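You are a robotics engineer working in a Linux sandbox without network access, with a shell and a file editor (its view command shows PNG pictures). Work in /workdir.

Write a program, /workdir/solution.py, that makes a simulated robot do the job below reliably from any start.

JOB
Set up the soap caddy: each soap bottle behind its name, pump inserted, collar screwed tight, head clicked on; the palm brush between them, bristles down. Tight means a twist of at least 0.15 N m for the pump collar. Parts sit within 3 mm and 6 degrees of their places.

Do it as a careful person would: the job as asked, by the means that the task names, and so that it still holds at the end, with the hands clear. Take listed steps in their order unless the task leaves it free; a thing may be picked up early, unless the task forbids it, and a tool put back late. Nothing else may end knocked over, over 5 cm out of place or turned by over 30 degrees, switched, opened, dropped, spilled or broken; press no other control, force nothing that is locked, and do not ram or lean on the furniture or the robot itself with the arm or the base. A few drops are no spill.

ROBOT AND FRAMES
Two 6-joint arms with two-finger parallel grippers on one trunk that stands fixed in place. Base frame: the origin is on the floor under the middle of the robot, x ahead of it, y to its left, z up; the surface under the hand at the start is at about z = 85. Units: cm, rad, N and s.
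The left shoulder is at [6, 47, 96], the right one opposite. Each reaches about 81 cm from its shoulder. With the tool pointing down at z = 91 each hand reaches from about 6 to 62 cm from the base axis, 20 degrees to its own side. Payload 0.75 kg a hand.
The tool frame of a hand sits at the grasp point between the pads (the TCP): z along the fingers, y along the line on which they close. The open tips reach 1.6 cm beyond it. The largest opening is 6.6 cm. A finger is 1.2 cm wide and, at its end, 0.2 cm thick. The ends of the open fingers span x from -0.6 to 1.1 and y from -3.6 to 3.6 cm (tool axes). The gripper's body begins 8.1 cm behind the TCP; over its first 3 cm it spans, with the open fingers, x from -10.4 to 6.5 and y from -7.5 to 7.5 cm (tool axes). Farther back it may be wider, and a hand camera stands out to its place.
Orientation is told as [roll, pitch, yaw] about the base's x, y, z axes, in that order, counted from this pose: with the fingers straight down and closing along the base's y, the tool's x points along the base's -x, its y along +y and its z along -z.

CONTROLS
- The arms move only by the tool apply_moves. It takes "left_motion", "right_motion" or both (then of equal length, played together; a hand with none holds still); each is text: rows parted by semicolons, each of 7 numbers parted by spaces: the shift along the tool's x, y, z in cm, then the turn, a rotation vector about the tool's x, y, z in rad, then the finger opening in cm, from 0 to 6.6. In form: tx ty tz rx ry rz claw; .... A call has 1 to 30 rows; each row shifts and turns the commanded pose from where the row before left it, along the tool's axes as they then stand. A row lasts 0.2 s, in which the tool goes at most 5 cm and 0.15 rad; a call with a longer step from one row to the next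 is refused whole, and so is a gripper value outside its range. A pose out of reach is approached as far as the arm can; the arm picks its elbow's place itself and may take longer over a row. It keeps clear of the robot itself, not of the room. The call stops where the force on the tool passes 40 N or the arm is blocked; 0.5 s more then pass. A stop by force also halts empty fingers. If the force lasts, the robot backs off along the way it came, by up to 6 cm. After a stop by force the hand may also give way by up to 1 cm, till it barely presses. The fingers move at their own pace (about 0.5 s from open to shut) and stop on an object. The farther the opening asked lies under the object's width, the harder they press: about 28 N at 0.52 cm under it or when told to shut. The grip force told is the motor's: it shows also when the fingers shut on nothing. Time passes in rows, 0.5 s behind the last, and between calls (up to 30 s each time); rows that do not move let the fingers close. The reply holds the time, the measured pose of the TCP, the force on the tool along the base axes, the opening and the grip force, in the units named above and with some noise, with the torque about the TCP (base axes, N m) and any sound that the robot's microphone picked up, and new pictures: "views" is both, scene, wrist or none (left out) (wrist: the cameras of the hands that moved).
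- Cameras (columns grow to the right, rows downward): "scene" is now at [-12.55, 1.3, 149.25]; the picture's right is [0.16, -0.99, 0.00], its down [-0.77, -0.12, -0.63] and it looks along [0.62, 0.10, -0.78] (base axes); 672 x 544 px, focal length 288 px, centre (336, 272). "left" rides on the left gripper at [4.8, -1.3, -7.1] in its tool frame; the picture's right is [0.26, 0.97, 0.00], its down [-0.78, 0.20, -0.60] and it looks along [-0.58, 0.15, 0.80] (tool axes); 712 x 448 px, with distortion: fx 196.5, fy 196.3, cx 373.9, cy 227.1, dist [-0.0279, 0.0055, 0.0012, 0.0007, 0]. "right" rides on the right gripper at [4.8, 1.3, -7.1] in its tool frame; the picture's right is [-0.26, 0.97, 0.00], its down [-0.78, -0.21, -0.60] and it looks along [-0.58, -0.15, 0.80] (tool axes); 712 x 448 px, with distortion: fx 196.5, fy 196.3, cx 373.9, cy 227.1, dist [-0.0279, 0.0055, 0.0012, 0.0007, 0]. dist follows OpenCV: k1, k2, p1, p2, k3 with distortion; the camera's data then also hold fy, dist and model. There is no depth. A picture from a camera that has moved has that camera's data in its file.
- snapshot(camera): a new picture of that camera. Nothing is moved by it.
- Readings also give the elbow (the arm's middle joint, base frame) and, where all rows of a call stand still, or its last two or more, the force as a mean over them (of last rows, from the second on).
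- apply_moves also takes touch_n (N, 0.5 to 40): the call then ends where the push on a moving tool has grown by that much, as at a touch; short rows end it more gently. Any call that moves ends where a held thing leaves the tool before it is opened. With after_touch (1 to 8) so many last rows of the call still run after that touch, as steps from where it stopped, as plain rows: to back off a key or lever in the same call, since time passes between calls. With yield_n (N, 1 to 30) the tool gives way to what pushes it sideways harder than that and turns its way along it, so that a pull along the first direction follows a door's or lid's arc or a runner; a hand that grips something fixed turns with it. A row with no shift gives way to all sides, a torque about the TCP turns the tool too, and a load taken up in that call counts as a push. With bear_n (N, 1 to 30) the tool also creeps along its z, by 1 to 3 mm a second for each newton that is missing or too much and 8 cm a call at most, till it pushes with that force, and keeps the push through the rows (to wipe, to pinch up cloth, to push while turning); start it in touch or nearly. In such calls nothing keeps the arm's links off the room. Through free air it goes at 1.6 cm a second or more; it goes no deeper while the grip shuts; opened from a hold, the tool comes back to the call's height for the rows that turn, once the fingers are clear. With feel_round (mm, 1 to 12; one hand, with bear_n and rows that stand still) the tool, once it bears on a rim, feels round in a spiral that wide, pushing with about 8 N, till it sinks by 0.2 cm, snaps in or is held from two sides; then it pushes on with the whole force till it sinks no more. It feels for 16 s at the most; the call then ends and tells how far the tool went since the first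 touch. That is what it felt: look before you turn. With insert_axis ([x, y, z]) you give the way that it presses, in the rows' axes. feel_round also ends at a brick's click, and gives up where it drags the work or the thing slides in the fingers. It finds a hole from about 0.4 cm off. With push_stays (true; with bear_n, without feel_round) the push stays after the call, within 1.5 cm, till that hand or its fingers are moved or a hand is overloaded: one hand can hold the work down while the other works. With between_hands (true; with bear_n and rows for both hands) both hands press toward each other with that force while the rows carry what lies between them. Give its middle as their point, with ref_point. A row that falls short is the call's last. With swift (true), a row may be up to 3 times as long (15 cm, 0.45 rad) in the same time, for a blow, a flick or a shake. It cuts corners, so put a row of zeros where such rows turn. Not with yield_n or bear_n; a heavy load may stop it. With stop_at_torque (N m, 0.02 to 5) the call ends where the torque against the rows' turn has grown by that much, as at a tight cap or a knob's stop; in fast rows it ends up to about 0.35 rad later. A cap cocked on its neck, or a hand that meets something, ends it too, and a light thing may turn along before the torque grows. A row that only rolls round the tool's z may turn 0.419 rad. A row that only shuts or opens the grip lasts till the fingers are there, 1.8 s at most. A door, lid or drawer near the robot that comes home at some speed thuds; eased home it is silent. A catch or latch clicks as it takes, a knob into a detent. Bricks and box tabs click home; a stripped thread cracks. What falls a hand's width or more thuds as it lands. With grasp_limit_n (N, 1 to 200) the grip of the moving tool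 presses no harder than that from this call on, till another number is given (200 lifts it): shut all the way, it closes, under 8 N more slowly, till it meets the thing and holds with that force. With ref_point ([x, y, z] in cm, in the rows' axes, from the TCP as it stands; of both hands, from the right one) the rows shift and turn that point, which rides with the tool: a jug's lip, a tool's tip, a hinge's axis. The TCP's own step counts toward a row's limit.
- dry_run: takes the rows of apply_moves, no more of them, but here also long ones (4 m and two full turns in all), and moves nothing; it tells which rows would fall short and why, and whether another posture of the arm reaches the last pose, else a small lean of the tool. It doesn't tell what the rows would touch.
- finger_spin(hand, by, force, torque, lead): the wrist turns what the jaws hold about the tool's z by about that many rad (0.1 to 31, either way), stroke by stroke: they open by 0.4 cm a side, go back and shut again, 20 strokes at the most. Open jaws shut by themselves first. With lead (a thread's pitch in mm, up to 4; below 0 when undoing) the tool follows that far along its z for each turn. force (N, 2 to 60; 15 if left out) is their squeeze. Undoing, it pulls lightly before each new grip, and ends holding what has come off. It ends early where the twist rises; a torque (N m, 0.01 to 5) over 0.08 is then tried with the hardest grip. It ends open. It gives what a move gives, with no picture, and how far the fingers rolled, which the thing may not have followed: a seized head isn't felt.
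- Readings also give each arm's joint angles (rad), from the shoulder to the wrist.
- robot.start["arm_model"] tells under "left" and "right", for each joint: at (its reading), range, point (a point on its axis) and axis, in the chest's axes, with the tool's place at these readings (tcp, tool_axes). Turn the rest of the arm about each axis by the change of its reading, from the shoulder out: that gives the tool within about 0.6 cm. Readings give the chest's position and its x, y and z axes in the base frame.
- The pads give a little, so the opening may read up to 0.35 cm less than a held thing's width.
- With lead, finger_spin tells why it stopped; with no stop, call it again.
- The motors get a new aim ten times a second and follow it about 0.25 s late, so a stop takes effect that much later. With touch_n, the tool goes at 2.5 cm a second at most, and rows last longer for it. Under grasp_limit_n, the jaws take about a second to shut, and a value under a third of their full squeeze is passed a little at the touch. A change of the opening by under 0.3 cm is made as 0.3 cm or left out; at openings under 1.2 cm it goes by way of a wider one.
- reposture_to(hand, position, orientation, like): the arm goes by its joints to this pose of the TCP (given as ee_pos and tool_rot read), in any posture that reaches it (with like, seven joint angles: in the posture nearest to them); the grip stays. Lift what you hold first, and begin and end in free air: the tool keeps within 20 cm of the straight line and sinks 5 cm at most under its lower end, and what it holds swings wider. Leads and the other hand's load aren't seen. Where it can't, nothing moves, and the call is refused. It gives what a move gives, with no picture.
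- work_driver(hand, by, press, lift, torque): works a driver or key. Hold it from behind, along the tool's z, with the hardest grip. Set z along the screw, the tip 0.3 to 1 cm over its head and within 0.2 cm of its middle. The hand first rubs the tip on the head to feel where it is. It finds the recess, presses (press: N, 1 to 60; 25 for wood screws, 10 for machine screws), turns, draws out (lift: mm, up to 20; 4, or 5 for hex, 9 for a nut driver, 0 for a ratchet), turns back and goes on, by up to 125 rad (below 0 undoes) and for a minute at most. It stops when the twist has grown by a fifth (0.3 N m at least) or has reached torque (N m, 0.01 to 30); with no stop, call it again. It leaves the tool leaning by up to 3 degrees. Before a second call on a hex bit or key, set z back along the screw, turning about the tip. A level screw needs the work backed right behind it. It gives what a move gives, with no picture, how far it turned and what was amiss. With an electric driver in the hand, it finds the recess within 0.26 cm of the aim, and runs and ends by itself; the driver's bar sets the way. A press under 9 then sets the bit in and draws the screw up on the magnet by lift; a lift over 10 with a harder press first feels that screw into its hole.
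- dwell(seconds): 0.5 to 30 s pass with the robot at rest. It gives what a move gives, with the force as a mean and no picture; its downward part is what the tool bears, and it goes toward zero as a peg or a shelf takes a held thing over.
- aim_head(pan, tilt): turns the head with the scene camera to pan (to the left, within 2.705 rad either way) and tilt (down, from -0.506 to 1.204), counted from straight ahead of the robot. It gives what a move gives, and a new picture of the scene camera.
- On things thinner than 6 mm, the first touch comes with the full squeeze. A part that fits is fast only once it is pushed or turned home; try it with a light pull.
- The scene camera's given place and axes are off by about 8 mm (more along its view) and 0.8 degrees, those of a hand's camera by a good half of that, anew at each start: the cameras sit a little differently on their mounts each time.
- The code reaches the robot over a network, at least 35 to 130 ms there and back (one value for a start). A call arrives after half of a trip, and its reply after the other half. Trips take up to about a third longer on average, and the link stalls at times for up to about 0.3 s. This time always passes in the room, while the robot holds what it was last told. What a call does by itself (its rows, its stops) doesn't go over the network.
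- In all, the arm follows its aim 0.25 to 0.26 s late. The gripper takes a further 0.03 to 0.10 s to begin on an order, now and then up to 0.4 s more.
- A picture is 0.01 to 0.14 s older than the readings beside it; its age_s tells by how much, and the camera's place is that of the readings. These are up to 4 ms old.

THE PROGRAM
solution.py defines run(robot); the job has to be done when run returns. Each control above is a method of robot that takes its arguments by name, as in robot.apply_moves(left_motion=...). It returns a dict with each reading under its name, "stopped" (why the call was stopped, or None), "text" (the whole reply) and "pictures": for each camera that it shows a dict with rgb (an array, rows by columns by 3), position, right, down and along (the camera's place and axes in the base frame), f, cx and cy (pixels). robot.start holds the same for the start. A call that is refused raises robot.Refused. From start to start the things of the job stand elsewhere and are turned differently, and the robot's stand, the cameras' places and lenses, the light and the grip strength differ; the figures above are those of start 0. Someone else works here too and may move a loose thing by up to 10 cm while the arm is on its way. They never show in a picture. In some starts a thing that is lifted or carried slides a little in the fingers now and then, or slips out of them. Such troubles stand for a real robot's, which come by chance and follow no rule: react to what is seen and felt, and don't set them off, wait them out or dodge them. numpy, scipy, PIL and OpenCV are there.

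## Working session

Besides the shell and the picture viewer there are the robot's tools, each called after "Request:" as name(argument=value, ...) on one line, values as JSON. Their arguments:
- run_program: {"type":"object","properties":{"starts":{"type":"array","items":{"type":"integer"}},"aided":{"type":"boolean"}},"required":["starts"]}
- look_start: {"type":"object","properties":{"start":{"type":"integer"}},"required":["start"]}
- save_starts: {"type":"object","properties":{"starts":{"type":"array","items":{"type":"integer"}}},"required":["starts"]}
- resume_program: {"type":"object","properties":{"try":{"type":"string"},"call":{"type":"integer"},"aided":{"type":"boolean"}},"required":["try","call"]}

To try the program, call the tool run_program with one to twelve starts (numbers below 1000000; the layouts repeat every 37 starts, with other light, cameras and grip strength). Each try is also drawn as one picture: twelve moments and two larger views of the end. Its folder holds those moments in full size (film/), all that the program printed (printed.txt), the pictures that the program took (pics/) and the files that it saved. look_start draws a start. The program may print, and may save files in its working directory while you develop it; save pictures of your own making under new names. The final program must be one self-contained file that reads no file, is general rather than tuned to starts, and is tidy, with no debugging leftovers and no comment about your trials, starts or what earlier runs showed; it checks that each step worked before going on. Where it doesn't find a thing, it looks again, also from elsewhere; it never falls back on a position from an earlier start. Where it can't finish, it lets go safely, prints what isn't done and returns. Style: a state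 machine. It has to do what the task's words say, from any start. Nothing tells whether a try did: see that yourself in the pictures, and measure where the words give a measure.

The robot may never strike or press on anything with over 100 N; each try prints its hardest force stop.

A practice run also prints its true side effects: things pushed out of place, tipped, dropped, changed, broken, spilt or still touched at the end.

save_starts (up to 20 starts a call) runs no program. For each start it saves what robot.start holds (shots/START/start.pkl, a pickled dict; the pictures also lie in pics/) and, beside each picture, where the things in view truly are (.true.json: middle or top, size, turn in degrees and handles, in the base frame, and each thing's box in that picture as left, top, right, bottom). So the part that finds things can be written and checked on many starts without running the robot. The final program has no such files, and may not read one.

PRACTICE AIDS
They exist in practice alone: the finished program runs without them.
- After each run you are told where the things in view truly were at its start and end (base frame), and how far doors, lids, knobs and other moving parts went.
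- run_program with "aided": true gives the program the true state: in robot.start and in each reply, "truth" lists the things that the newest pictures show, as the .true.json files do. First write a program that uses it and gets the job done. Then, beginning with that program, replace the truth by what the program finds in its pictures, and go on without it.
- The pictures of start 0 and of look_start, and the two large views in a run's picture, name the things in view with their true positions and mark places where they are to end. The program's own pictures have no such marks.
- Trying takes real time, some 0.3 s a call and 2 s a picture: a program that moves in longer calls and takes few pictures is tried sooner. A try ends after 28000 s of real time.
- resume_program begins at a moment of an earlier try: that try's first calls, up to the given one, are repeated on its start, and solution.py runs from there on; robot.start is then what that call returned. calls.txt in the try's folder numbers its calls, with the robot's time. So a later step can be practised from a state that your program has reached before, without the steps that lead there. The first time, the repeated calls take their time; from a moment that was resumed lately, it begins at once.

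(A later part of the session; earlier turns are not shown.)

```bash
cd /workdir && sed -n 1610,2000p solution.py
```

```text
NAMES_READ = 0.12


def name_evidence(view, caddy, others):
    """Above zero if the green name shows at the caddy's +x end or the orange one at its -x end, below if swapped."""
    eye, evidence = caddy.local(view.position), 0.0
    face, ratio = np.sign(eye[1]) * 3.5, np.log((view.colour[..., 0] + 4) / (view.colour[..., 1] + 4))
    free = uncovered(view, [other for other in others if norm(other.middle() - view.position) < norm(eye) + 5])
    panel = np.array(list(product(np.arange(4.0, 10.6, 0.1), [face], np.linspace(1.0, 2.0, 5))))
    for end in (1, -1):
        patch = view.project(caddy.at(panel * [end, 1, 1]))
        lettered, seen = np.abs(panel[:, 0] - HOLE_SPACING) < 2.1, sample(free, patch) > 0.99
        facing = unit(eye - [end * HOLE_SPACING, face, 1.5])[1] * np.sign(face)
        if facing > 0.25 and seen[lettered].mean() > 0.6 and seen[~lettered].mean() > 0.3:
            tinge = sample(ratio, patch)[seen & lettered].mean() - np.median(sample(ratio, patch)[seen & ~lettered])
            evidence -= end * np.sign(tinge) * np.clip(abs(tinge) - 0.03, 0, 0.15)
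    return evidence


# ---------------------------------------------------------------- the job

BOTTLES = ("dish bottle", "hand bottle")
CADDY_FLOOR = 0.8
# How high the foot of a seated part lies over the foot of the insert or bottle that takes it.
SEAT_HEIGHT = {"insert": 3.1, "collar": 7.9, "head": 10.8}
# How nearly a part has to be over its seat, and how far above its place it may stop and still be in it.
SEATING, LOOSE_FIT = {"collar": (0.07, 1.3), "head": (0.07, 1.15)}, (0.13, 0.8)
THREAD_TRAVEL, THREAD_TURN = 0.6, 4 * np.pi
CLICK_TRAVEL = 0.6
CLICK_PUSHES = (10, 15, 20, 25, 30)
GIVE = 0.9
TWIST_WANTED = 0.28
MOST_SETBACKS, MOST_MISSES = 8, 4
STANDING, LYING, STEEP = (0.0, 0.2), (1.57, 1.8), 0.8
WITHIN_REACH = np.array([39.0, 0.0])
SEARCH_SPOTS = list(product((38, 58), (0, 20, -20, 40)))
HOPEFUL, CONVINCING = 0.3, 0.4


class State(Enum):
    FIND_CADDY = auto()  # turn the head till the caddy shows
    CALIBRATE = auto()   # find the errors of the arms and cameras from views of the caddy
    READ_NAMES = auto()  # tell which bottle belongs at which end, and list the steps
    SURVEY = auto()      # bring the model of the counter up to date
    CHOOSE = auto()      # choose the next step
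    SEEK = auto()        # look for a part that is missing
    PLAN = auto()        # choose a part, a hand, a hold and a place
    PICK = auto()        # take the part up
    CARRY = auto()       # bring it near its place, and look at that closely
    GAUGE = auto()       # measure how a part that had fallen hangs in the fingers
    SEAT = auto()        # lower the part into its place; a head is pressed on
    LET_GO = auto()      # open the fingers, and see that the part sits
    BRACE = auto()       # hold a bottle with one hand, and bring the other to its collar
    SCREW = auto()       # turn the collar till it is tight
    CLICK = auto()       # press on a head that has not clicked yet
    RECOVER = auto()     # free the hands after a setback
    FINISH = auto()      # clear the hands, and tell what is not done
    DONE = auto()


class Step(NamedTuple):
    """One step of the job: what is done, to which kind of part, and for which bottle."""
    action: str
    kind: str
    bottle: str = ""

    def __str__(self):
        owner = "" if self.bottle in ("", self.kind) else f" of the {self.bottle}"
        return f"{self.action} the {self.kind}{owner}"


def collar_on(bottle, share=1.0):
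    """A collar that is screwed on to a bottle by a share of its thread."""
    return Thing("collar", bottle.foot + (SEAT_HEIGHT["insert"] + SEAT_HEIGHT["collar"] - share * THREAD_TRAVEL) * UP)


class Job:
    """The state machine. Each state has a method of its name, which returns the next state."""

    def __init__(self, robot):
        self.robot, self.scene = robot, Scene()
        self.arms = left, right = Arm(robot, "left"), Arm(robot, "right")
        left.partner, right.partner = right, left
        # A fit or a plan that has nothing to work on raises a ValueError.
        self.troubles = Setback, robot.Refused, ValueError
        self.head_camera, self.overview, self.name_votes = None, None, []
        self.holes, self.steps, self.step, self.setbacks = {}, [], None, Counter()
        # The part in transfer, its place, the way to either, its hold, and its likeness while that hold is known.
        self.part = self.place = self.way = self.hold = self.likeness = self.twist = None

    def run(self, state=State.FIND_CADDY):
        while state is not State.DONE:
            try:
                state = getattr(self, state.name.lower())()
            except self.troubles as setback:
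                print(f"Setback in {state.name}: {setback}")
                self.setbacks[self.step] += 1
                state = State.FINISH if self.setbacks[self.step] > MOST_SETBACKS + 4 else State.RECOVER

    # Knowledge

    def base_of(self, step):
        """The thing that takes the step's part, if it is ready for it."""
        if step.kind not in SEAT_HEIGHT:
            return self.scene.one("caddy")
        bottle = self.scene.one(step.bottle)
        return bottle and bottle.part(step.bottle if step.kind == "insert" else "insert")

    def seated(self, step):
        """The part that sits in the step's seat, if there is one."""
        base, point, _ = self.seat_of(step)
        return base and base.part_at(point)

    def is_done(self, step):
        part = self.seated(step)
        return bool(part) and part.kind == step.kind and (step.action == "seat" or part.fast)

    def seat_of(self, step):
        if step.kind in SEAT_HEIGHT:
            return Place(self.base_of(step), SEAT_HEIGHT[step.kind] * UP)
        return Place(self.base_of(step), np.array([self.holes[step.kind], 0, CADDY_FLOOR]))

    def goal(self):
        """The part, upright where it is to be put."""
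        return Thing(self.part.kind, self.place.foot())

    def free_seats(self, kinds):
        """The empty places that take parts of these kinds."""
        seats = [self.seat_of(step) for step in self.steps if step.action == "seat" and step.kind in kinds]
        if "insert" in kinds:
            seats += [Place(self.scene.one("stand"), hole) for hole in STAND_HOLES]
        return [seat for seat in seats if seat.base in self.scene.things() and not seat.base.part_at(seat.point)]

    def final_hold(self):
        """The hold as seen from the part's place. If it is not known, the fingers go down to just over the counter."""
        if not self.likeness:
            return Hold(self.hold.grip, 2.8 * UP, leaning(0, 0.5))
        return self.hold.laid(self.place.attitude, self.part.shape)

    def entry_depth(self):
        if not self.likeness:
            return self.part.shape.height
        return DEPTH[self.part.kind] if self.place.base else 0.0

    def rise_of(self, part):
        seated = part not in self.scene.loose or (part.kind == "insert" and part.tilt() < STEEP)
        return DEPTH[part.kind] + 1.5 if seated else 3.0

    # Motion

    def load_of(self, arm):
        """Points on what the hand carries, in its own axes."""
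        if not self.scene.held or arm is not self.way.arm:
            return NOTHING
        point, axes = self.hold.tool_on(self.scene.held)
        return (np.vstack([thing.surface() for thing in self.scene.held.family()]) - point) @ axes

    def go(self, arm, posture):
        obstacles, load = self.scene.things(), self.load_of(arm)
        if self.scene.held and not len(load):
            obstacles.append(self.scene.held)
        with suppress(Shortfall):
            return arm.travel(plan_route(arm, posture, obstacles, load))
        arm.travel(plan_route(arm, posture, obstacles, load))

    def park(self, arm):
        """Take an empty hand out of the way."""
        point = np.array([33.0, 42.0 * arm.side, 116.0])
        if norm(arm.pose()[0] - point) > 3 and not len(self.load_of(arm)):
            self.go(arm, arm.postures(point, leaning(arm.heading_to(point), 0.3)))

    def back_away(self, arm, away, distance=6.0):
        point, axes = arm.pose()
        arm.follow(arm.line(point + distance * away, axes, step=1.5))

    def lower(self, arm, point, axes):
        """Lower the tool in short steps till something holds it up. Returns how far above the point that is."""
        arm.anchor()
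        level = arm.pose()[0][2]
        while level > point[2] - GIVE and arm.pose()[0][2] - level < GIVE:
            level = max(level - 0.7, point[2] - GIVE - 0.01)
            arm.follow(arm.line(np.r_[point[:2], level], axes, arm.goal, 0.35), rest=1, touching=True)
        return arm.pose()[0][2] - point[2]

    def press(self, arm, point, axes):
        """Bear down over a point harder and harder till a snap is heard. End over it, so the bottle is left upright."""
        arm.relax()
        for push in CLICK_PUSHES:
            if "snap" not in arm.heard:
                aim = np.r_[point[:2], arm.pose(arm.goal)[0][2] - 0.15]
                arm.follow(arm.line(aim, axes, arm.goal).repeat(2, 0), rest=2, touching=True, push=push)
        arm.relax()
        arm.settle(np.r_[point[:2], arm.pose()[0][2]], axes, 0.25, 1.0, 3)
        return "snap" in arm.heard

    # Seeing

    def head_view(self):
        view = View(self.robot.snapshot(camera="scene")["pictures"]["scene"])
        view.position, view.axes = self.head_camera or (view.position, view.axes)
        for arm in self.arms:
            cloud, needs = arm_cloud(arm, arm.joints, arm.gap, self.load_of(arm))
            view.free[view.cover(cloud[needs < 1], 3) | view.cover(cloud[needs > 1], 20)] = 0
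        return view

    def look(self, arm):
        """A hand's view; what the hand holds is checked in it and then struck from it."""
        view = arm.look()
        if len(self.load_of(arm)):
            self.check_hold(arm, view)
            view.free = uncovered(view, self.scene.held.family())
        return view

    def check_hold(self, arm, view):
        """Make sure that the part is still in the hand, and find its new pose if it has slid."""
        part, (point, axes) = self.scene.held, arm.pose()
        if arm.gap < SHUT:
            raise Setback(f"the {part.kind} is no longer in the hand")
        part.place(*self.hold.thing_at(point, axes))
        if self.likeness and (abs(arm.gap - self.hold.grip.width) > 0.7 or not self.refit_hold(part, view, axes)):
            self.likeness = None
            raise Setback(f"the {part.kind} has slid far in the fingers")

    def refit_hold(self, part, view, axes):
        """Fit the held part by its likeness, or else by its plain shape. Returns False if it is not as it should be."""
        grip, telling = self.hold.grip, len(self.likeness.trace[0]) >= 20
        self.likeness.place(part.foot, part.axes)
        share, pose = fit_held(self.likeness, view, axes, grip.height) if telling else (0.0, part)
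        if share < 0.6:
            plain_share, plain_pose = fit_held(part.moved(), view, axes, grip.height)
            if plain_share > 0.8:
                self.note_hold(part, plain_pose, grip)
                self.likeness = traced(part, view)
                return True
        if share > 0.45:
            self.note_hold(part, pose, grip)
        return share > 0.45 or not telling

    def note_hold(self, part, pose, grip):
        """Note the pose in which the hand holds a part."""
        point, axes = self.way.arm.pose()
        part.place(pose.foot, pose.axes)
        self.hold = Hold(grip, part.local(point), part.axes.T @ axes)

    def watch(self, arm, thing, point, axes):
        """Fix a thing's place from two postures near a pose. Returns the views, or None if it is not there."""
        skin, views = thing.shape.skin, []
        marks = thing.at(skin[(skin[:, 2] > thing.shape.height - 3.4) | thing.fallen])
        tilts = (0.0, 0.3) if self.scene.held and self.part.kind in BOTTLES else (0.0, 0.33, 0.66)
        for posture in plan_views_near(arm, point, axes, tilts, marks, self.scene.things(), self.load_of(arm)):
            self.go(arm, posture)
            views.append(self.look(arm))
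            before = thing.middle()
            found = self.scene.locate(thing, views)
            if found and norm(thing.middle() - before) > 2.5:
                return views[-1:]
        return views if found else None

    # States: getting ready

    def find_caddy(self):
        for arm in self.arms:
            arm.opening = OPEN
            self.park(arm)
        for spot in ((45, 8), (50, 25), (50, -10)):
            offset = np.r_[spot, COUNTER] - self.robot.start["pictures"]["scene"]["position"]
            pan, tilt = np.arctan2(offset[1], offset[0]), np.arcsin(-unit(offset)[2])
            reply = self.robot.aim_head(pan=float(pan), tilt=float(tilt))
            self.scene, self.head_camera = Scene(), None
            self.scene.take_stock(View(reply["pictures"]["scene"]))
            if self.scene.one("caddy"):
                return State.CALIBRATE
        raise Setback("the caddy is not in sight")

    def calibrate(self):
        caddy = self.scene.one("caddy")
        marks, views = caddy.at(box_points(*caddy.shape.boxes[0], 4.0)), []
        for arm in self.arms:
            postures, _ = lookouts(arm, marks, self.scene.things(), COUNTER + 19, self.setbacks[None])
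            for posture in telling_postures(arm, postures, marks, 9):
                self.go(arm, posture)
                views.append(arm.look())
            self.park(arm)
        views = Calibration(self.arms, caddy, views).solve()
        if min(sum(view.arm is arm for view in views) for arm in self.arms) < 8:
            for arm in self.arms:
                arm.errors = np.zeros(15)
            raise Setback("the views of the caddy do not agree")
        overview = self.head_view()
        if lock_on_caddy(overview, caddy) < 0.5:
            raise Setback("the caddy is not where the hands saw it")
        self.head_camera = overview.position, overview.axes
        self.scene.loose = [caddy]
        self.scene.take_stock(overview)
        self.name_votes = [name_evidence(view, caddy, self.scene.others(caddy)) for view in views]
        return State.READ_NAMES

    def read_names(self):
        caddy, votes = self.scene.one("caddy"), self.name_votes
        far_side, seeds = np.sign(caddy.axes[0, 1]), 4 * self.setbacks[None] + np.arange(4)
        for seed, arm, end in product(seeds, self.arms, (HOLE_SPACING, -HOLE_SPACING)):
            if abs(np.sum(votes)) < NAMES_READ:
                marks = caddy.at([[end + x, 3.5 * far_side, 1.5] for x in np.linspace(-2.5, 2.5, 9)])
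                posture = lookout_behind(arm, marks, far_side * caddy.axes[:, 1], self.scene.things(), seed)
                if posture is not None:
                    self.park(arm.partner)
                    self.go(arm, posture)
                    view = arm.look()
                    self.scene.locate(caddy, [view])
                    votes.append(name_evidence(view, caddy, self.scene.others(caddy)))
        if abs(np.sum(votes)) < NAMES_READ:
            raise Setback("the names on the caddy cannot be read")
        dish_end = np.sign(np.sum(votes)) * HOLE_SPACING
        self.holes = {"dish bottle": dish_end, "hand bottle": -dish_end, "brush": 0.0}
        bottles = sorted(BOTTLES, key=lambda kind: -caddy.at([self.holes[kind], 0, 0])[1])
        for bottle in bottles:
            self.steps += [Step("seat", bottle, bottle), Step("seat", "insert", bottle),
                           Step("seat", "collar", bottle), Step("tighten", "collar", bottle)]
        self.steps += [Step(action, "head", bottle) for bottle in bottles for action in ("seat", "click")]
        self.steps.append(Step("seat", "brush"))
        return State.SURVEY

    def survey(self):
        for arm in self.arms:
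            self.park(arm)
        self.overview = self.head_view()
        self.scene.take_stock(self.overview)
        for arm in self.arms:
            arm.counter_edge = self.scene.counter_edge(self.overview)
        return State.CARRY if self.scene.held else State.CHOOSE

    # States: deciding

    def open_steps(self):
        """The steps that can be taken, in order. A bottle that was taken out for its collar waits for that."""
        blocked = set()
        for step in self.steps:
            bottle = self.scene.one(step.bottle)
            waits = (step.kind == step.bottle and bottle and bottle.set_aside
                     and not any(self.given_up(other) for other in self.steps if other.bottle == step.bottle)
                     and not self.is_done(Step("tighten", "collar", step.bottle)))
            if self.is_done(step) or waits:
                continue
            if self.given_up(step) or (step.bottle in blocked and step.kind != step.bottle):
                blocked.add(step.bottle)
            else:
                yield step

    def given_up(self, step):
        return self.setbacks[step] >= MOST_SETBACKS

    def choose(self):
        self.step = next(self.open_steps(), None)
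        if self.step is None:
            return State.FINISH
        for thing in reversed(self.scene.things()):
            if thing.unseen >= MOST_MISSES and thing.kind != "caddy":
                self.scene.lose(thing)
        if self.scene.missing:
            return State.SEEK
        if self.step.action == "click":
            return State.CLICK
        if self.step.kind == "collar":
            bottle = self.scene.one(self.step.bottle)
            self.twist = plan_twist(self.arms, bottle, collar_on(bottle), self.scene.things())
            if self.twist.cost > (50 if bottle.set_aside else 10.5):
                return self.set_aside(bottle)
            if self.step.action == "tighten":
                return State.BRACE
        return State.PLAN

    def spare_parts(self):
        in_use = [self.seated(step) for step in self.steps if self.is_done(step)]
        return [part for part in self.scene.all_of(self.step.kind) if part not in in_use]

    def plan(self):
        """Choose a part for the step, and its way. A fallen one comes first, unless that has failed too often."""
        fallen_first = self.setbacks[self.step] < MOST_SETBACKS / 2
        parts = [part for part in self.spare_parts() if part.fallen == fallen_first] or self.spare_parts()
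        if not parts:
            self.scene.missing.append(Thing(self.step.kind, WORK_MIDDLE))
            return State.SEEK
        if parts[0].fallen and self.step.kind != "insert":
            return self.turn_over(parts[0])
        way, part = min(((self.way_to_seat(part, self.scene.things(part), self.rise_of(part)), part) for part in parts),
                        key=lambda entry: entry[0].cost + 0.02 * norm(entry[1].foot - self.seat_of(self.step).foot()))
        if way.cost < 9:
            return self.begin(part, way, self.seat_of(self.step))
        if part.fallen:
            return self.turn_over(part)
        return self.set_aside(self.scene.one(self.step.bottle) if part.kind == "insert" else part)
```

```bash
cd /workdir && sed -n 2000,2383p solution.py
```

```text
        return self.set_aside(self.scene.one(self.step.bottle) if part.kind == "insert" else part)

    def begin(self, part, way, place):
        self.part, self.way, self.place = part, way, place
        return State.PICK

    def way_to_seat(self, part, obstacles, rise):
        picks = plan_picks(self.arms, part, part.entry_in(GRIPS)[:1], obstacles, rise)
        return plan_transfer(picks, Thing(part.kind, self.seat_of(self.step).foot()), obstacles, DEPTH[part.kind] + 1.5)

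    def set_aside(self, part):
        """Plan to put a part on a free spot, or a bottle into the other hole, from where the step can be done."""
        obstacles, best = self.scene.things(part), (np.inf, None, None)
        picks = plan_picks(self.arms, part, GRIPS[part.kind], obstacles, self.rise_of(part))
        places = self.free_seats(BOTTLES) if part.kind in BOTTLES and part.kind != self.step.kind else []
        places += [Place(None, spot) for spot in self.scene.free_spots(self.overview, 4.5, WITHIN_REACH)[:20]]
        for place in places:
            moved = Thing(part.kind, place.foot())
            if part.kind == self.step.kind:
                onward = self.way_to_seat(moved, obstacles, 3.0)
            else:
                onward = plan_twist(self.arms, moved, collar_on(moved), obstacles + [moved])
            if onward.cost < best[0]:
                way = plan_transfer(picks, moved, obstacles, DEPTH[part.kind] + 1.5 if place.base else 2.0)
                best = min(best, (way.cost + onward.cost, way, place), key=first_item)
            if best[0] < 6:
                break
        if best[1] is None:
            raise Setback(f"no hand can bring the {part.kind} to where it is needed")
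        return self.begin(part, *best[1:])

    def turn_over(self, part):
        """Plan to stand a fallen part on a free spot; or else to lay it on its side, or as it lies, on one."""
        near = WITHIN_REACH + [0, 0.4 * part.foot[1]]
        spots = self.scene.free_spots(self.overview, 5.0 + part.shape.height / 8, near)[:9]
        others = self.scene.things(part)
        stages = [STANDING] * (part.kind != "insert") + [LYING] * (abs(part.tilt() - np.pi / 2) > 0.7) + [[None]]
        for obstacles in (others, [thing for thing in others if thing.shape.height > 2.5]):
            picks = plan_picks(self.arms, part, part.entry_in(GRIPS), obstacles, 3.0)
            for tips in stages:
                options = []
                for spot, tip in product(spots, tips):
                    attitude = (lambda hold: part.axes) if tip is None else partial(Hold.tipped, angle=tip)
                    way = plan_transfer(picks, Thing(part.kind, spot), others, 2.0,
                                        lambda hold: hold.laid(attitude(hold), part.shape))
                    if way.cost < 14:
                        options.append((way.cost + 3 * (tip or 0), way, Place(None, spot, attitude(way.spun_hold()))))
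                if options:
                    return self.begin(part, *min(options, key=first_item)[1:])
        raise Setback(f"no hand can take the {part.kind} as it lies")

    # States: seeking a part

    def seek(self):
        """Look for a missing part from above: where it was last, where the head's camera hints at it, then all over."""
        part, searched = self.scene.missing[0], []
        seats = self.free_seats(self.holes if part.kind in self.holes else [part.kind])
        hints = self.scene.guesses(part.kind, self.overview, WORK_MIDDLE, WORK_EXTENT)
        hints = [pose.middle() for _, pose in sorted(hints, key=lambda hint: -hint[0])[:3]]
        for spot in [part.middle(), *hints, *(seat.foot() for seat in seats), *SEARCH_SPOTS]:
            spot = np.r_[spot[:2], COUNTER]
            if any(norm(spot - other) < 5 for other in searched):
                continue
            searched.append(spot)
            score, pose = self.look_down(part, spot, 12.0, 18.0, seats)
            if score > HOPEFUL:
                score, pose = self.look_down(part, pose.middle() - UP, 2.5, 10 + 0.6 * part.shape.height, seats)
                if score > CONVINCING:
                    self.scene.regain(part, pose, seats)
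                    return State.CHOOSE
        self.setbacks[self.step] += 2
        # Work goes on without a small part, but not beside a bottle whose place is unknown.
        if part.kind not in BOTTLES:
            self.scene.missing.remove(part)
        elif self.given_up(self.step):
            return State.FINISH
        raise Setback(f"no {part.kind} is in sight")

    def look_down(self, part, spot, extent, height, seats):
        """Look round a spot from several sides. Returns how likely the part's likeliest pose is, and that pose."""
        rings = (1.0, 0.7 * extent + part.shape.height / 3, np.arange(12.0)), (part.shape.height, 2.0, np.arange(6.0))
        marks, views = spot + np.vstack([circle(*ring) for ring in rings]), []
        for arm in sorted(self.arms, key=lambda arm: norm(arm.shoulder - spot)):
            postures, _ = lookouts(arm, marks, self.scene.things(), spot[2] + height, self.setbacks[self.step])
            if len(postures) and len(views) < 3:
                self.park(arm.partner)
                for posture in spread_out(arm, postures, spot, 4):
                    with suppress(Setback):
                        self.go(arm, posture)
                        views.append(arm.look())
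        return self.scene.identify(part, views, spot, extent, seats) if len(views) > 1 else (0.0, part)

    # States: moving a part

    def pick(self):
        if not self.grasp(self.part):
            return State.CHOOSE
        self.take_up(self.way.arm, self.part)
        return State.CARRY

    def grasp(self, part):
        """Close the fingers on a part. Returns False if it has moved so far that a new plan is needed."""
        arm, way, grip = self.way.arm, self.way, self.way.hold.grip
        planned_point, planned_axes = way.tool_on(part)
        self.park(arm.partner)
        arm.opening = grip.opening
        views = self.watch(arm, part, *way.tool_on(part, 5.0))
        for back in (BACK_OFF, 3.0):
            if not views:
                self.lose_sight_of(part)
            point, axes = way.tool_on(part)
            if norm(point - planned_point) > 2.5 or angle_between(axes, planned_axes) > 0.35:
                return False
            if back == BACK_OFF:
                self.go(arm, arm.postures(*way.tool_on(part, back)))
            else:
                arm.follow(arm.line(*way.tool_on(part, back), step=1.5))
                views = views if self.scene.locate(part, views + [arm.look()]) else None
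        if not views:
            self.lose_sight_of(part)
        if norm(way.tool_on(part)[0] - point) > 1.0:
            self.back_away(arm, way.away)
            return False
        point, axes = way.tool_on(part)
        arm.follow(arm.line(point, axes), rest=1)
        arm.settle(point, axes, 0.18, 0.2, 3)
        arm.grip(0)
        if abs(arm.gap - grip.width) > 0.6 or arm.gap < SHUT:
            raise Setback(f"the fingers did not close on the {part.kind}")
        return True

    def lose_sight_of(self, part):
        if self.scene.lineage(part)[0].kind != "caddy":
            self.scene.lose(part)
        raise Setback(f"the {part.kind} is not where it was seen")

    def take_up(self, arm, part):
        """Note how the fingers hold the part, and lift it clear."""
        view, rise, grip = arm.look(), self.rise_of(part), self.way.hold.grip
        point, axes = arm.pose()
        centred = part.moved(axes[:, 1] * ((point - part.on_axis(grip.height)) @ axes[:, 1] + grip.pad[1]))
        spread = (0.1, 0.1, 0.1, 0.06, 0.01, 0.06) if part.fallen else (0.04, 0.06, 0.04, 0.01, 0.01, 0.05)
        _, pose = fit(centred, [view], self.scene.others(part), spread, axes, grip.height, narrowing(9))
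        self.note_hold(part, pose, grip)
        self.scene.remove(part)
        self.scene.held, self.likeness = part, traced(part, view, self.scene.things())
        arm.follow(arm.line(point + rise * (part.axes[:, 2] if part.fallen and part.tilt() < STEEP else UP), axes))

    def way_to_place(self, headroom):
        rise = self.entry_depth() + headroom
        return plan_approach(self.way.arm, self.goal(), self.final_hold(), self.scene.things(), rise, False)

    def carry(self):
        arm, part, depth = self.way.arm, self.part, self.entry_depth()
        way = self.way_to_place(1.5)
        if np.isinf(way.cost) or not self.likeness or (self.place.base and self.place.base.unseen >= MOST_MISSES):
            return self.put_down()
        self.way = way
        if self.place.base:
            point, axes = way.tool_on(self.goal())
            if not self.watch(arm, self.place.base, point + (depth + 2.0) * UP, axes):
                raise Setback(f"the seat of the {part.kind} is not where it was seen")
            if norm(way.tool_on(self.goal())[0] - point) > 2.0:
                return State.CARRY
        return State.GAUGE if self.place.base and part.fallen else State.SEAT

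    def gauge(self):
        """Measure with the other hand's camera how a part that was taken up lying hangs in the fingers."""
        arm, other, part, pivot = self.way.arm, self.way.arm.partner, self.part, self.hold.grip.height
        views, (point, axes), others = [arm.look()], arm.pose(), self.scene.things()
        part.place(*self.hold.thing_at(point, axes))
        postures, shares = lookouts(other, part.surface()[::8], others + [part], point[2] - 6, self.setbacks[self.step])
        if len(postures):
            sights = unit(other.camera_pose(postures)[0] - part.middle())
            self.go(other, postures[np.argmax(shares * np.abs(sights @ axes[:, 1]))])
            views.append(other.look())
            self.park(other)
            starts = [part.moved(rotation=turn(swing * axes[:, 1]), pivot=pivot) for swing in np.arange(-5, 6) / 10]
            poses = [fit(start, views, others, SWUNG, axes, pivot, narrowing(9))[1] for start in starts]
            score, pose = max(((support(pose, views[1:], others), pose) for pose in poses), key=first_item)
            if score > HOPEFUL:
                self.note_hold(part, pose, self.hold.grip)
                self.likeness = traced(part, views[0])
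        part.fallen = False
        return State.CARRY

    def put_down(self):
        """Choose a free spot for the part in the hand, if possible one on which it has room to topple."""
        arm, part = self.way.arm, self.part
        spots = [spot for size in (part.shape.height / 2 + 1.0, part.shape.radius)
                 for spot in self.scene.free_spots(self.overview, size + 2.0, WITHIN_REACH + [6, 12 * arm.side])[:14]]
        for most, tip, spot in product((5, 14), STANDING * (part.kind != "insert") + LYING, spots):
            self.place = Place(None, spot, self.hold.tipped(tip))
            way = self.way_to_place(2.0)
            if way.cost < most + 9 * (tip == 0):
                self.way = way
                return State.SEAT
        raise Setback(f"there is no place for the {part.kind}")

    def seat(self):
        arm, part, base, depth = self.way.arm, self.part, self.place.base, self.entry_depth()
        precision, slack = SEATING.get(part.kind, LOOSE_FIT) if base else (0.2, 1.5 + depth)
        nudges = np.r_[0, 0, [1.7] * 4, 3.0, 3.0][:, None] * precision * circle(0, 1, 2.4 * np.arange(8))
        point, axes = self.way.tool_on(self.goal())
        self.go(arm, arm.postures(point + (depth + 2.0) * UP, axes))
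        for nudge in nudges:
            view = self.look(arm)
            if base:
                self.scene.refine(base, view)
            point, axes = self.way._replace(hold=self.final_hold()).tool_on(self.goal())
            point = point + nudge
            over = point + (min(depth, 2.8 if part.kind == "collar" else depth) + 0.6) * UP
            arm.follow(arm.line(point + (depth + 0.8) * UP, axes), rest=1)
            arm.follow(arm.line(over, axes), rest=1)
            arm.settle(over, axes, precision, 0.35, 6)
            arm.heard = ""
            if self.lower(arm, point, axes) < slack:
                part.fast = bool(base) and part.kind == "head" and self.press(arm, point, axes)
                return State.LET_GO
            arm.relax()
            arm.follow(arm.line(point + (depth + 1.5) * UP, axes))
        if not base:
            raise Setback(f"the {part.kind} cannot be put down")
        self.setbacks[self.step] += 1
        return self.put_down()

    def let_go(self):
        arm, part, (base, point, attitude) = self.way.arm, self.part, self.place
        arm.relax()
        part.place(*self.hold.thing_at(*arm.pose()))
        arm.grip(self.hold.grip.opening)
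        if not base and (part.fallen or attitude[2, 2] < 1 or not self.likeness):
            self.setbacks[self.step] += 1
            self.scene.lose(part)
            self.back_away(arm, self.way.away, BACK_OFF)
            return State.SURVEY
        self.scene.held, part.set_aside = None, part.kind != self.step.kind
        if base:
            base.take(part, point)
        else:
            part.straighten(point)
            self.scene.loose.append(part)
        score, rise = self.inspect(arm, part)
        if base and not part.fast and (score < 0.22 or rise > 1.3):
            self.scene.lose(part)
            raise Setback(f"the {part.kind} does not sit in its place")
        return State.SURVEY

    def inspect(self, arm, part):
        """Draw the hand back from a part. Returns how well the part shows, and how far it stands above its place."""
        self.back_away(arm, self.way.away, 3.0)
        view, others = arm.look(), self.scene.others(part)
        fits = [fit(part.moved(rise * UP), [view], others, JUST_SEATED) for rise in (0, 0.6, 1.5)]
        _, pose = max(fits, key=lambda result: result[0] - 0.1 * abs(result[1].foot[2] - part.foot[2]))
        self.back_away(arm, self.way.away, BACK_OFF - 3.0)
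        return support(pose, [view], others), pose.foot[2] - part.foot[2]

    # States: making parts fast

    def brace(self):
        if np.isinf(self.twist.cost):
            raise Setback("the hands cannot both reach the bottle")
        bottle, way = self.scene.one(self.step.bottle), self.twist.brace
        arm, turner = way.arm, self.twist.turner
        planned = bottle.middle()
        arm.opening, turner.arm.opening = OPEN, COLLAR_GRIP.opening
        self.go(arm, arm.postures(*way.tool_on(Thing(bottle.kind, bottle.foot), 7.0)))
        if not self.scene.locate(bottle, [arm.look()]):
            raise Setback("the bottle is not where it was seen")
        if norm(bottle.middle() - planned) > 2.0:
            return State.SURVEY
        point, axes = way.tool_on(Thing(bottle.kind, bottle.foot))
        arm.follow(arm.line(point, axes), rest=1)
        arm.settle(point, axes, 0.15, 0.3, 3)
        arm.grip(0)
        if abs(arm.gap - BOTTLE_GRIP.width) > 0.6:
            raise Setback("the fingers did not close on the bottle")
        arm.follow(arm.joints[None], rest=1, push=6.0)
        self.go(turner.arm, turner.arm.postures(*turner.tool_on(collar_on(bottle), 5.0)))
        view = turner.arm.look()
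        for thing in (bottle, bottle.part("insert")):
            self.scene.refine(thing, view)
        return State.SCREW

    def take_collar(self, way, collar):
        """Close the fingers on a collar, higher up if they catch the bottle, and lower if they miss."""
        for _ in range(3):
            way.arm.settle(*way.tool_on(collar), 0.2, 0.2, 3)
            way.arm.grip(0)
            excess = way.arm.gap - COLLAR_GRIP.width
            if abs(excess) < 0.4:
                return
            way.arm.grip(COLLAR_GRIP.opening)
            collar.place(collar.foot + 0.3 * np.sign(excess) * UP, collar.axes)
        raise Setback("the fingers did not close on the collar")

    def screw(self):
        _, brace, turner, last_spin = self.twist
        arm, bottle, collar = turner.arm, self.scene.one(self.step.bottle), self.seated(self.step)
        home = collar_on(bottle, 0.5)
        spins, pitch = np.linspace(turner.spin, last_spin, int((turner.spin - last_spin) / 0.07) + 2, retstep=True)
        arm.follow(arm.line(*turner.tool_on(home)), rest=1)
        most = max(collar.turned, THREAD_TURN) + 1.5 * np.pi
        while not collar.fast and collar.turned < most:
            self.take_collar(turner, home)
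            stroke, done = arm.solve(*turner.hold.spun(spins).tool_on(home), arm.joints), 1
            arm.anchor()
            while done < len(stroke) and not collar.fast:
                rows = stroke[done:done + max(3, int((collar.turned - 0.93 * THREAD_TURN) / pitch))]
                arm.follow(rows, rest=2, touching=True, push=4.0)
                done, collar.turned = done + len(rows), collar.turned - len(rows) * pitch
                collar.fast = (arm.torque[2] - brace.arm.torque[2]) / 2 > TWIST_WANTED
            arm.relax()
            arm.grip(COLLAR_GRIP.opening)
            if not collar.fast:
                arm.follow(stroke[-2::-1][len(stroke) % 2::2], rest=1)
        self.back_away(arm, -arm.pose()[1][:, 2])
        self.park(arm)
        brace.arm.relax()
        brace.arm.grip(OPEN)
        self.back_away(brace.arm, brace.away, 7.0)
        if not collar.fast:
            raise Setback("the collar does not get tight")
        bottle.part("insert").take(collar, (SEAT_HEIGHT["collar"] - THREAD_TRAVEL) * UP)
        return State.SURVEY

    def click(self):
        """Take hold of a head that sits on its stem without having clicked, and press it home."""
        head, grip, (insert, seat, _) = self.seated(self.step), GRIPS["head"][0], self.seat_of(self.step)
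        insert.take(head, seat + CLICK_TRAVEL * UP)
        self.way = min((plan_approach(arm, head, grip.hold(lean), self.scene.things(head), 1.0, True)
                        for arm, lean in product(self.arms, LEANS[:5])), key=lambda way: way.cost)
        if np.isinf(self.way.cost):
            raise Setback("no hand can reach the head")
        if not self.grasp(head):
            return State.CHOOSE
        arm = self.way.arm
        arm.heard = ""
        head.fast = self.press(arm, *arm.pose())
        arm.relax()
        arm.grip(grip.opening)
        insert.take(head, seat)
        score, rise = self.inspect(arm, head)
        head.fast = head.fast or (score > CONVINCING and rise < CLICK_TRAVEL / 2)
        if not head.fast:
            raise Setback("the head does not click on")
        return State.SURVEY

    # States: ending

    def free_hand(self, arm):
        if arm.opening == 0 and not len(self.load_of(arm)):
            arm.relax()
            arm.grip(min(OPEN, arm.gap + 2.5))
            self.back_away(arm, -arm.pose()[1][:, 2], 5.0)

    def recover(self):
        """Free the hands, but keep hold of a part that is being carried."""
        if self.scene.held and self.way.arm.gap < SHUT:
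            self.part.place(*self.hold.thing_at(*self.way.arm.pose()))
            self.scene.lose(self.part)
        for arm in self.arms:
            self.free_hand(arm)
        return State.SURVEY if self.steps else State.FIND_CADDY

    def finish(self):
        """Set down what is still held, clear the hands, and tell what is left undone."""
        with suppress(*self.troubles):
            if self.scene.held:
                self.put_down()
                self.seat()
                self.let_go()
        for arm in self.arms:
            with suppress(*self.troubles):
                self.free_hand(arm)
                self.park(arm)
        for step in self.steps or ["set up the caddy"]:
            if not self.steps or not self.is_done(step):
                print(f"Not done: {step}")
        return State.DONE


def run(robot):
    Job(robot).run()
```

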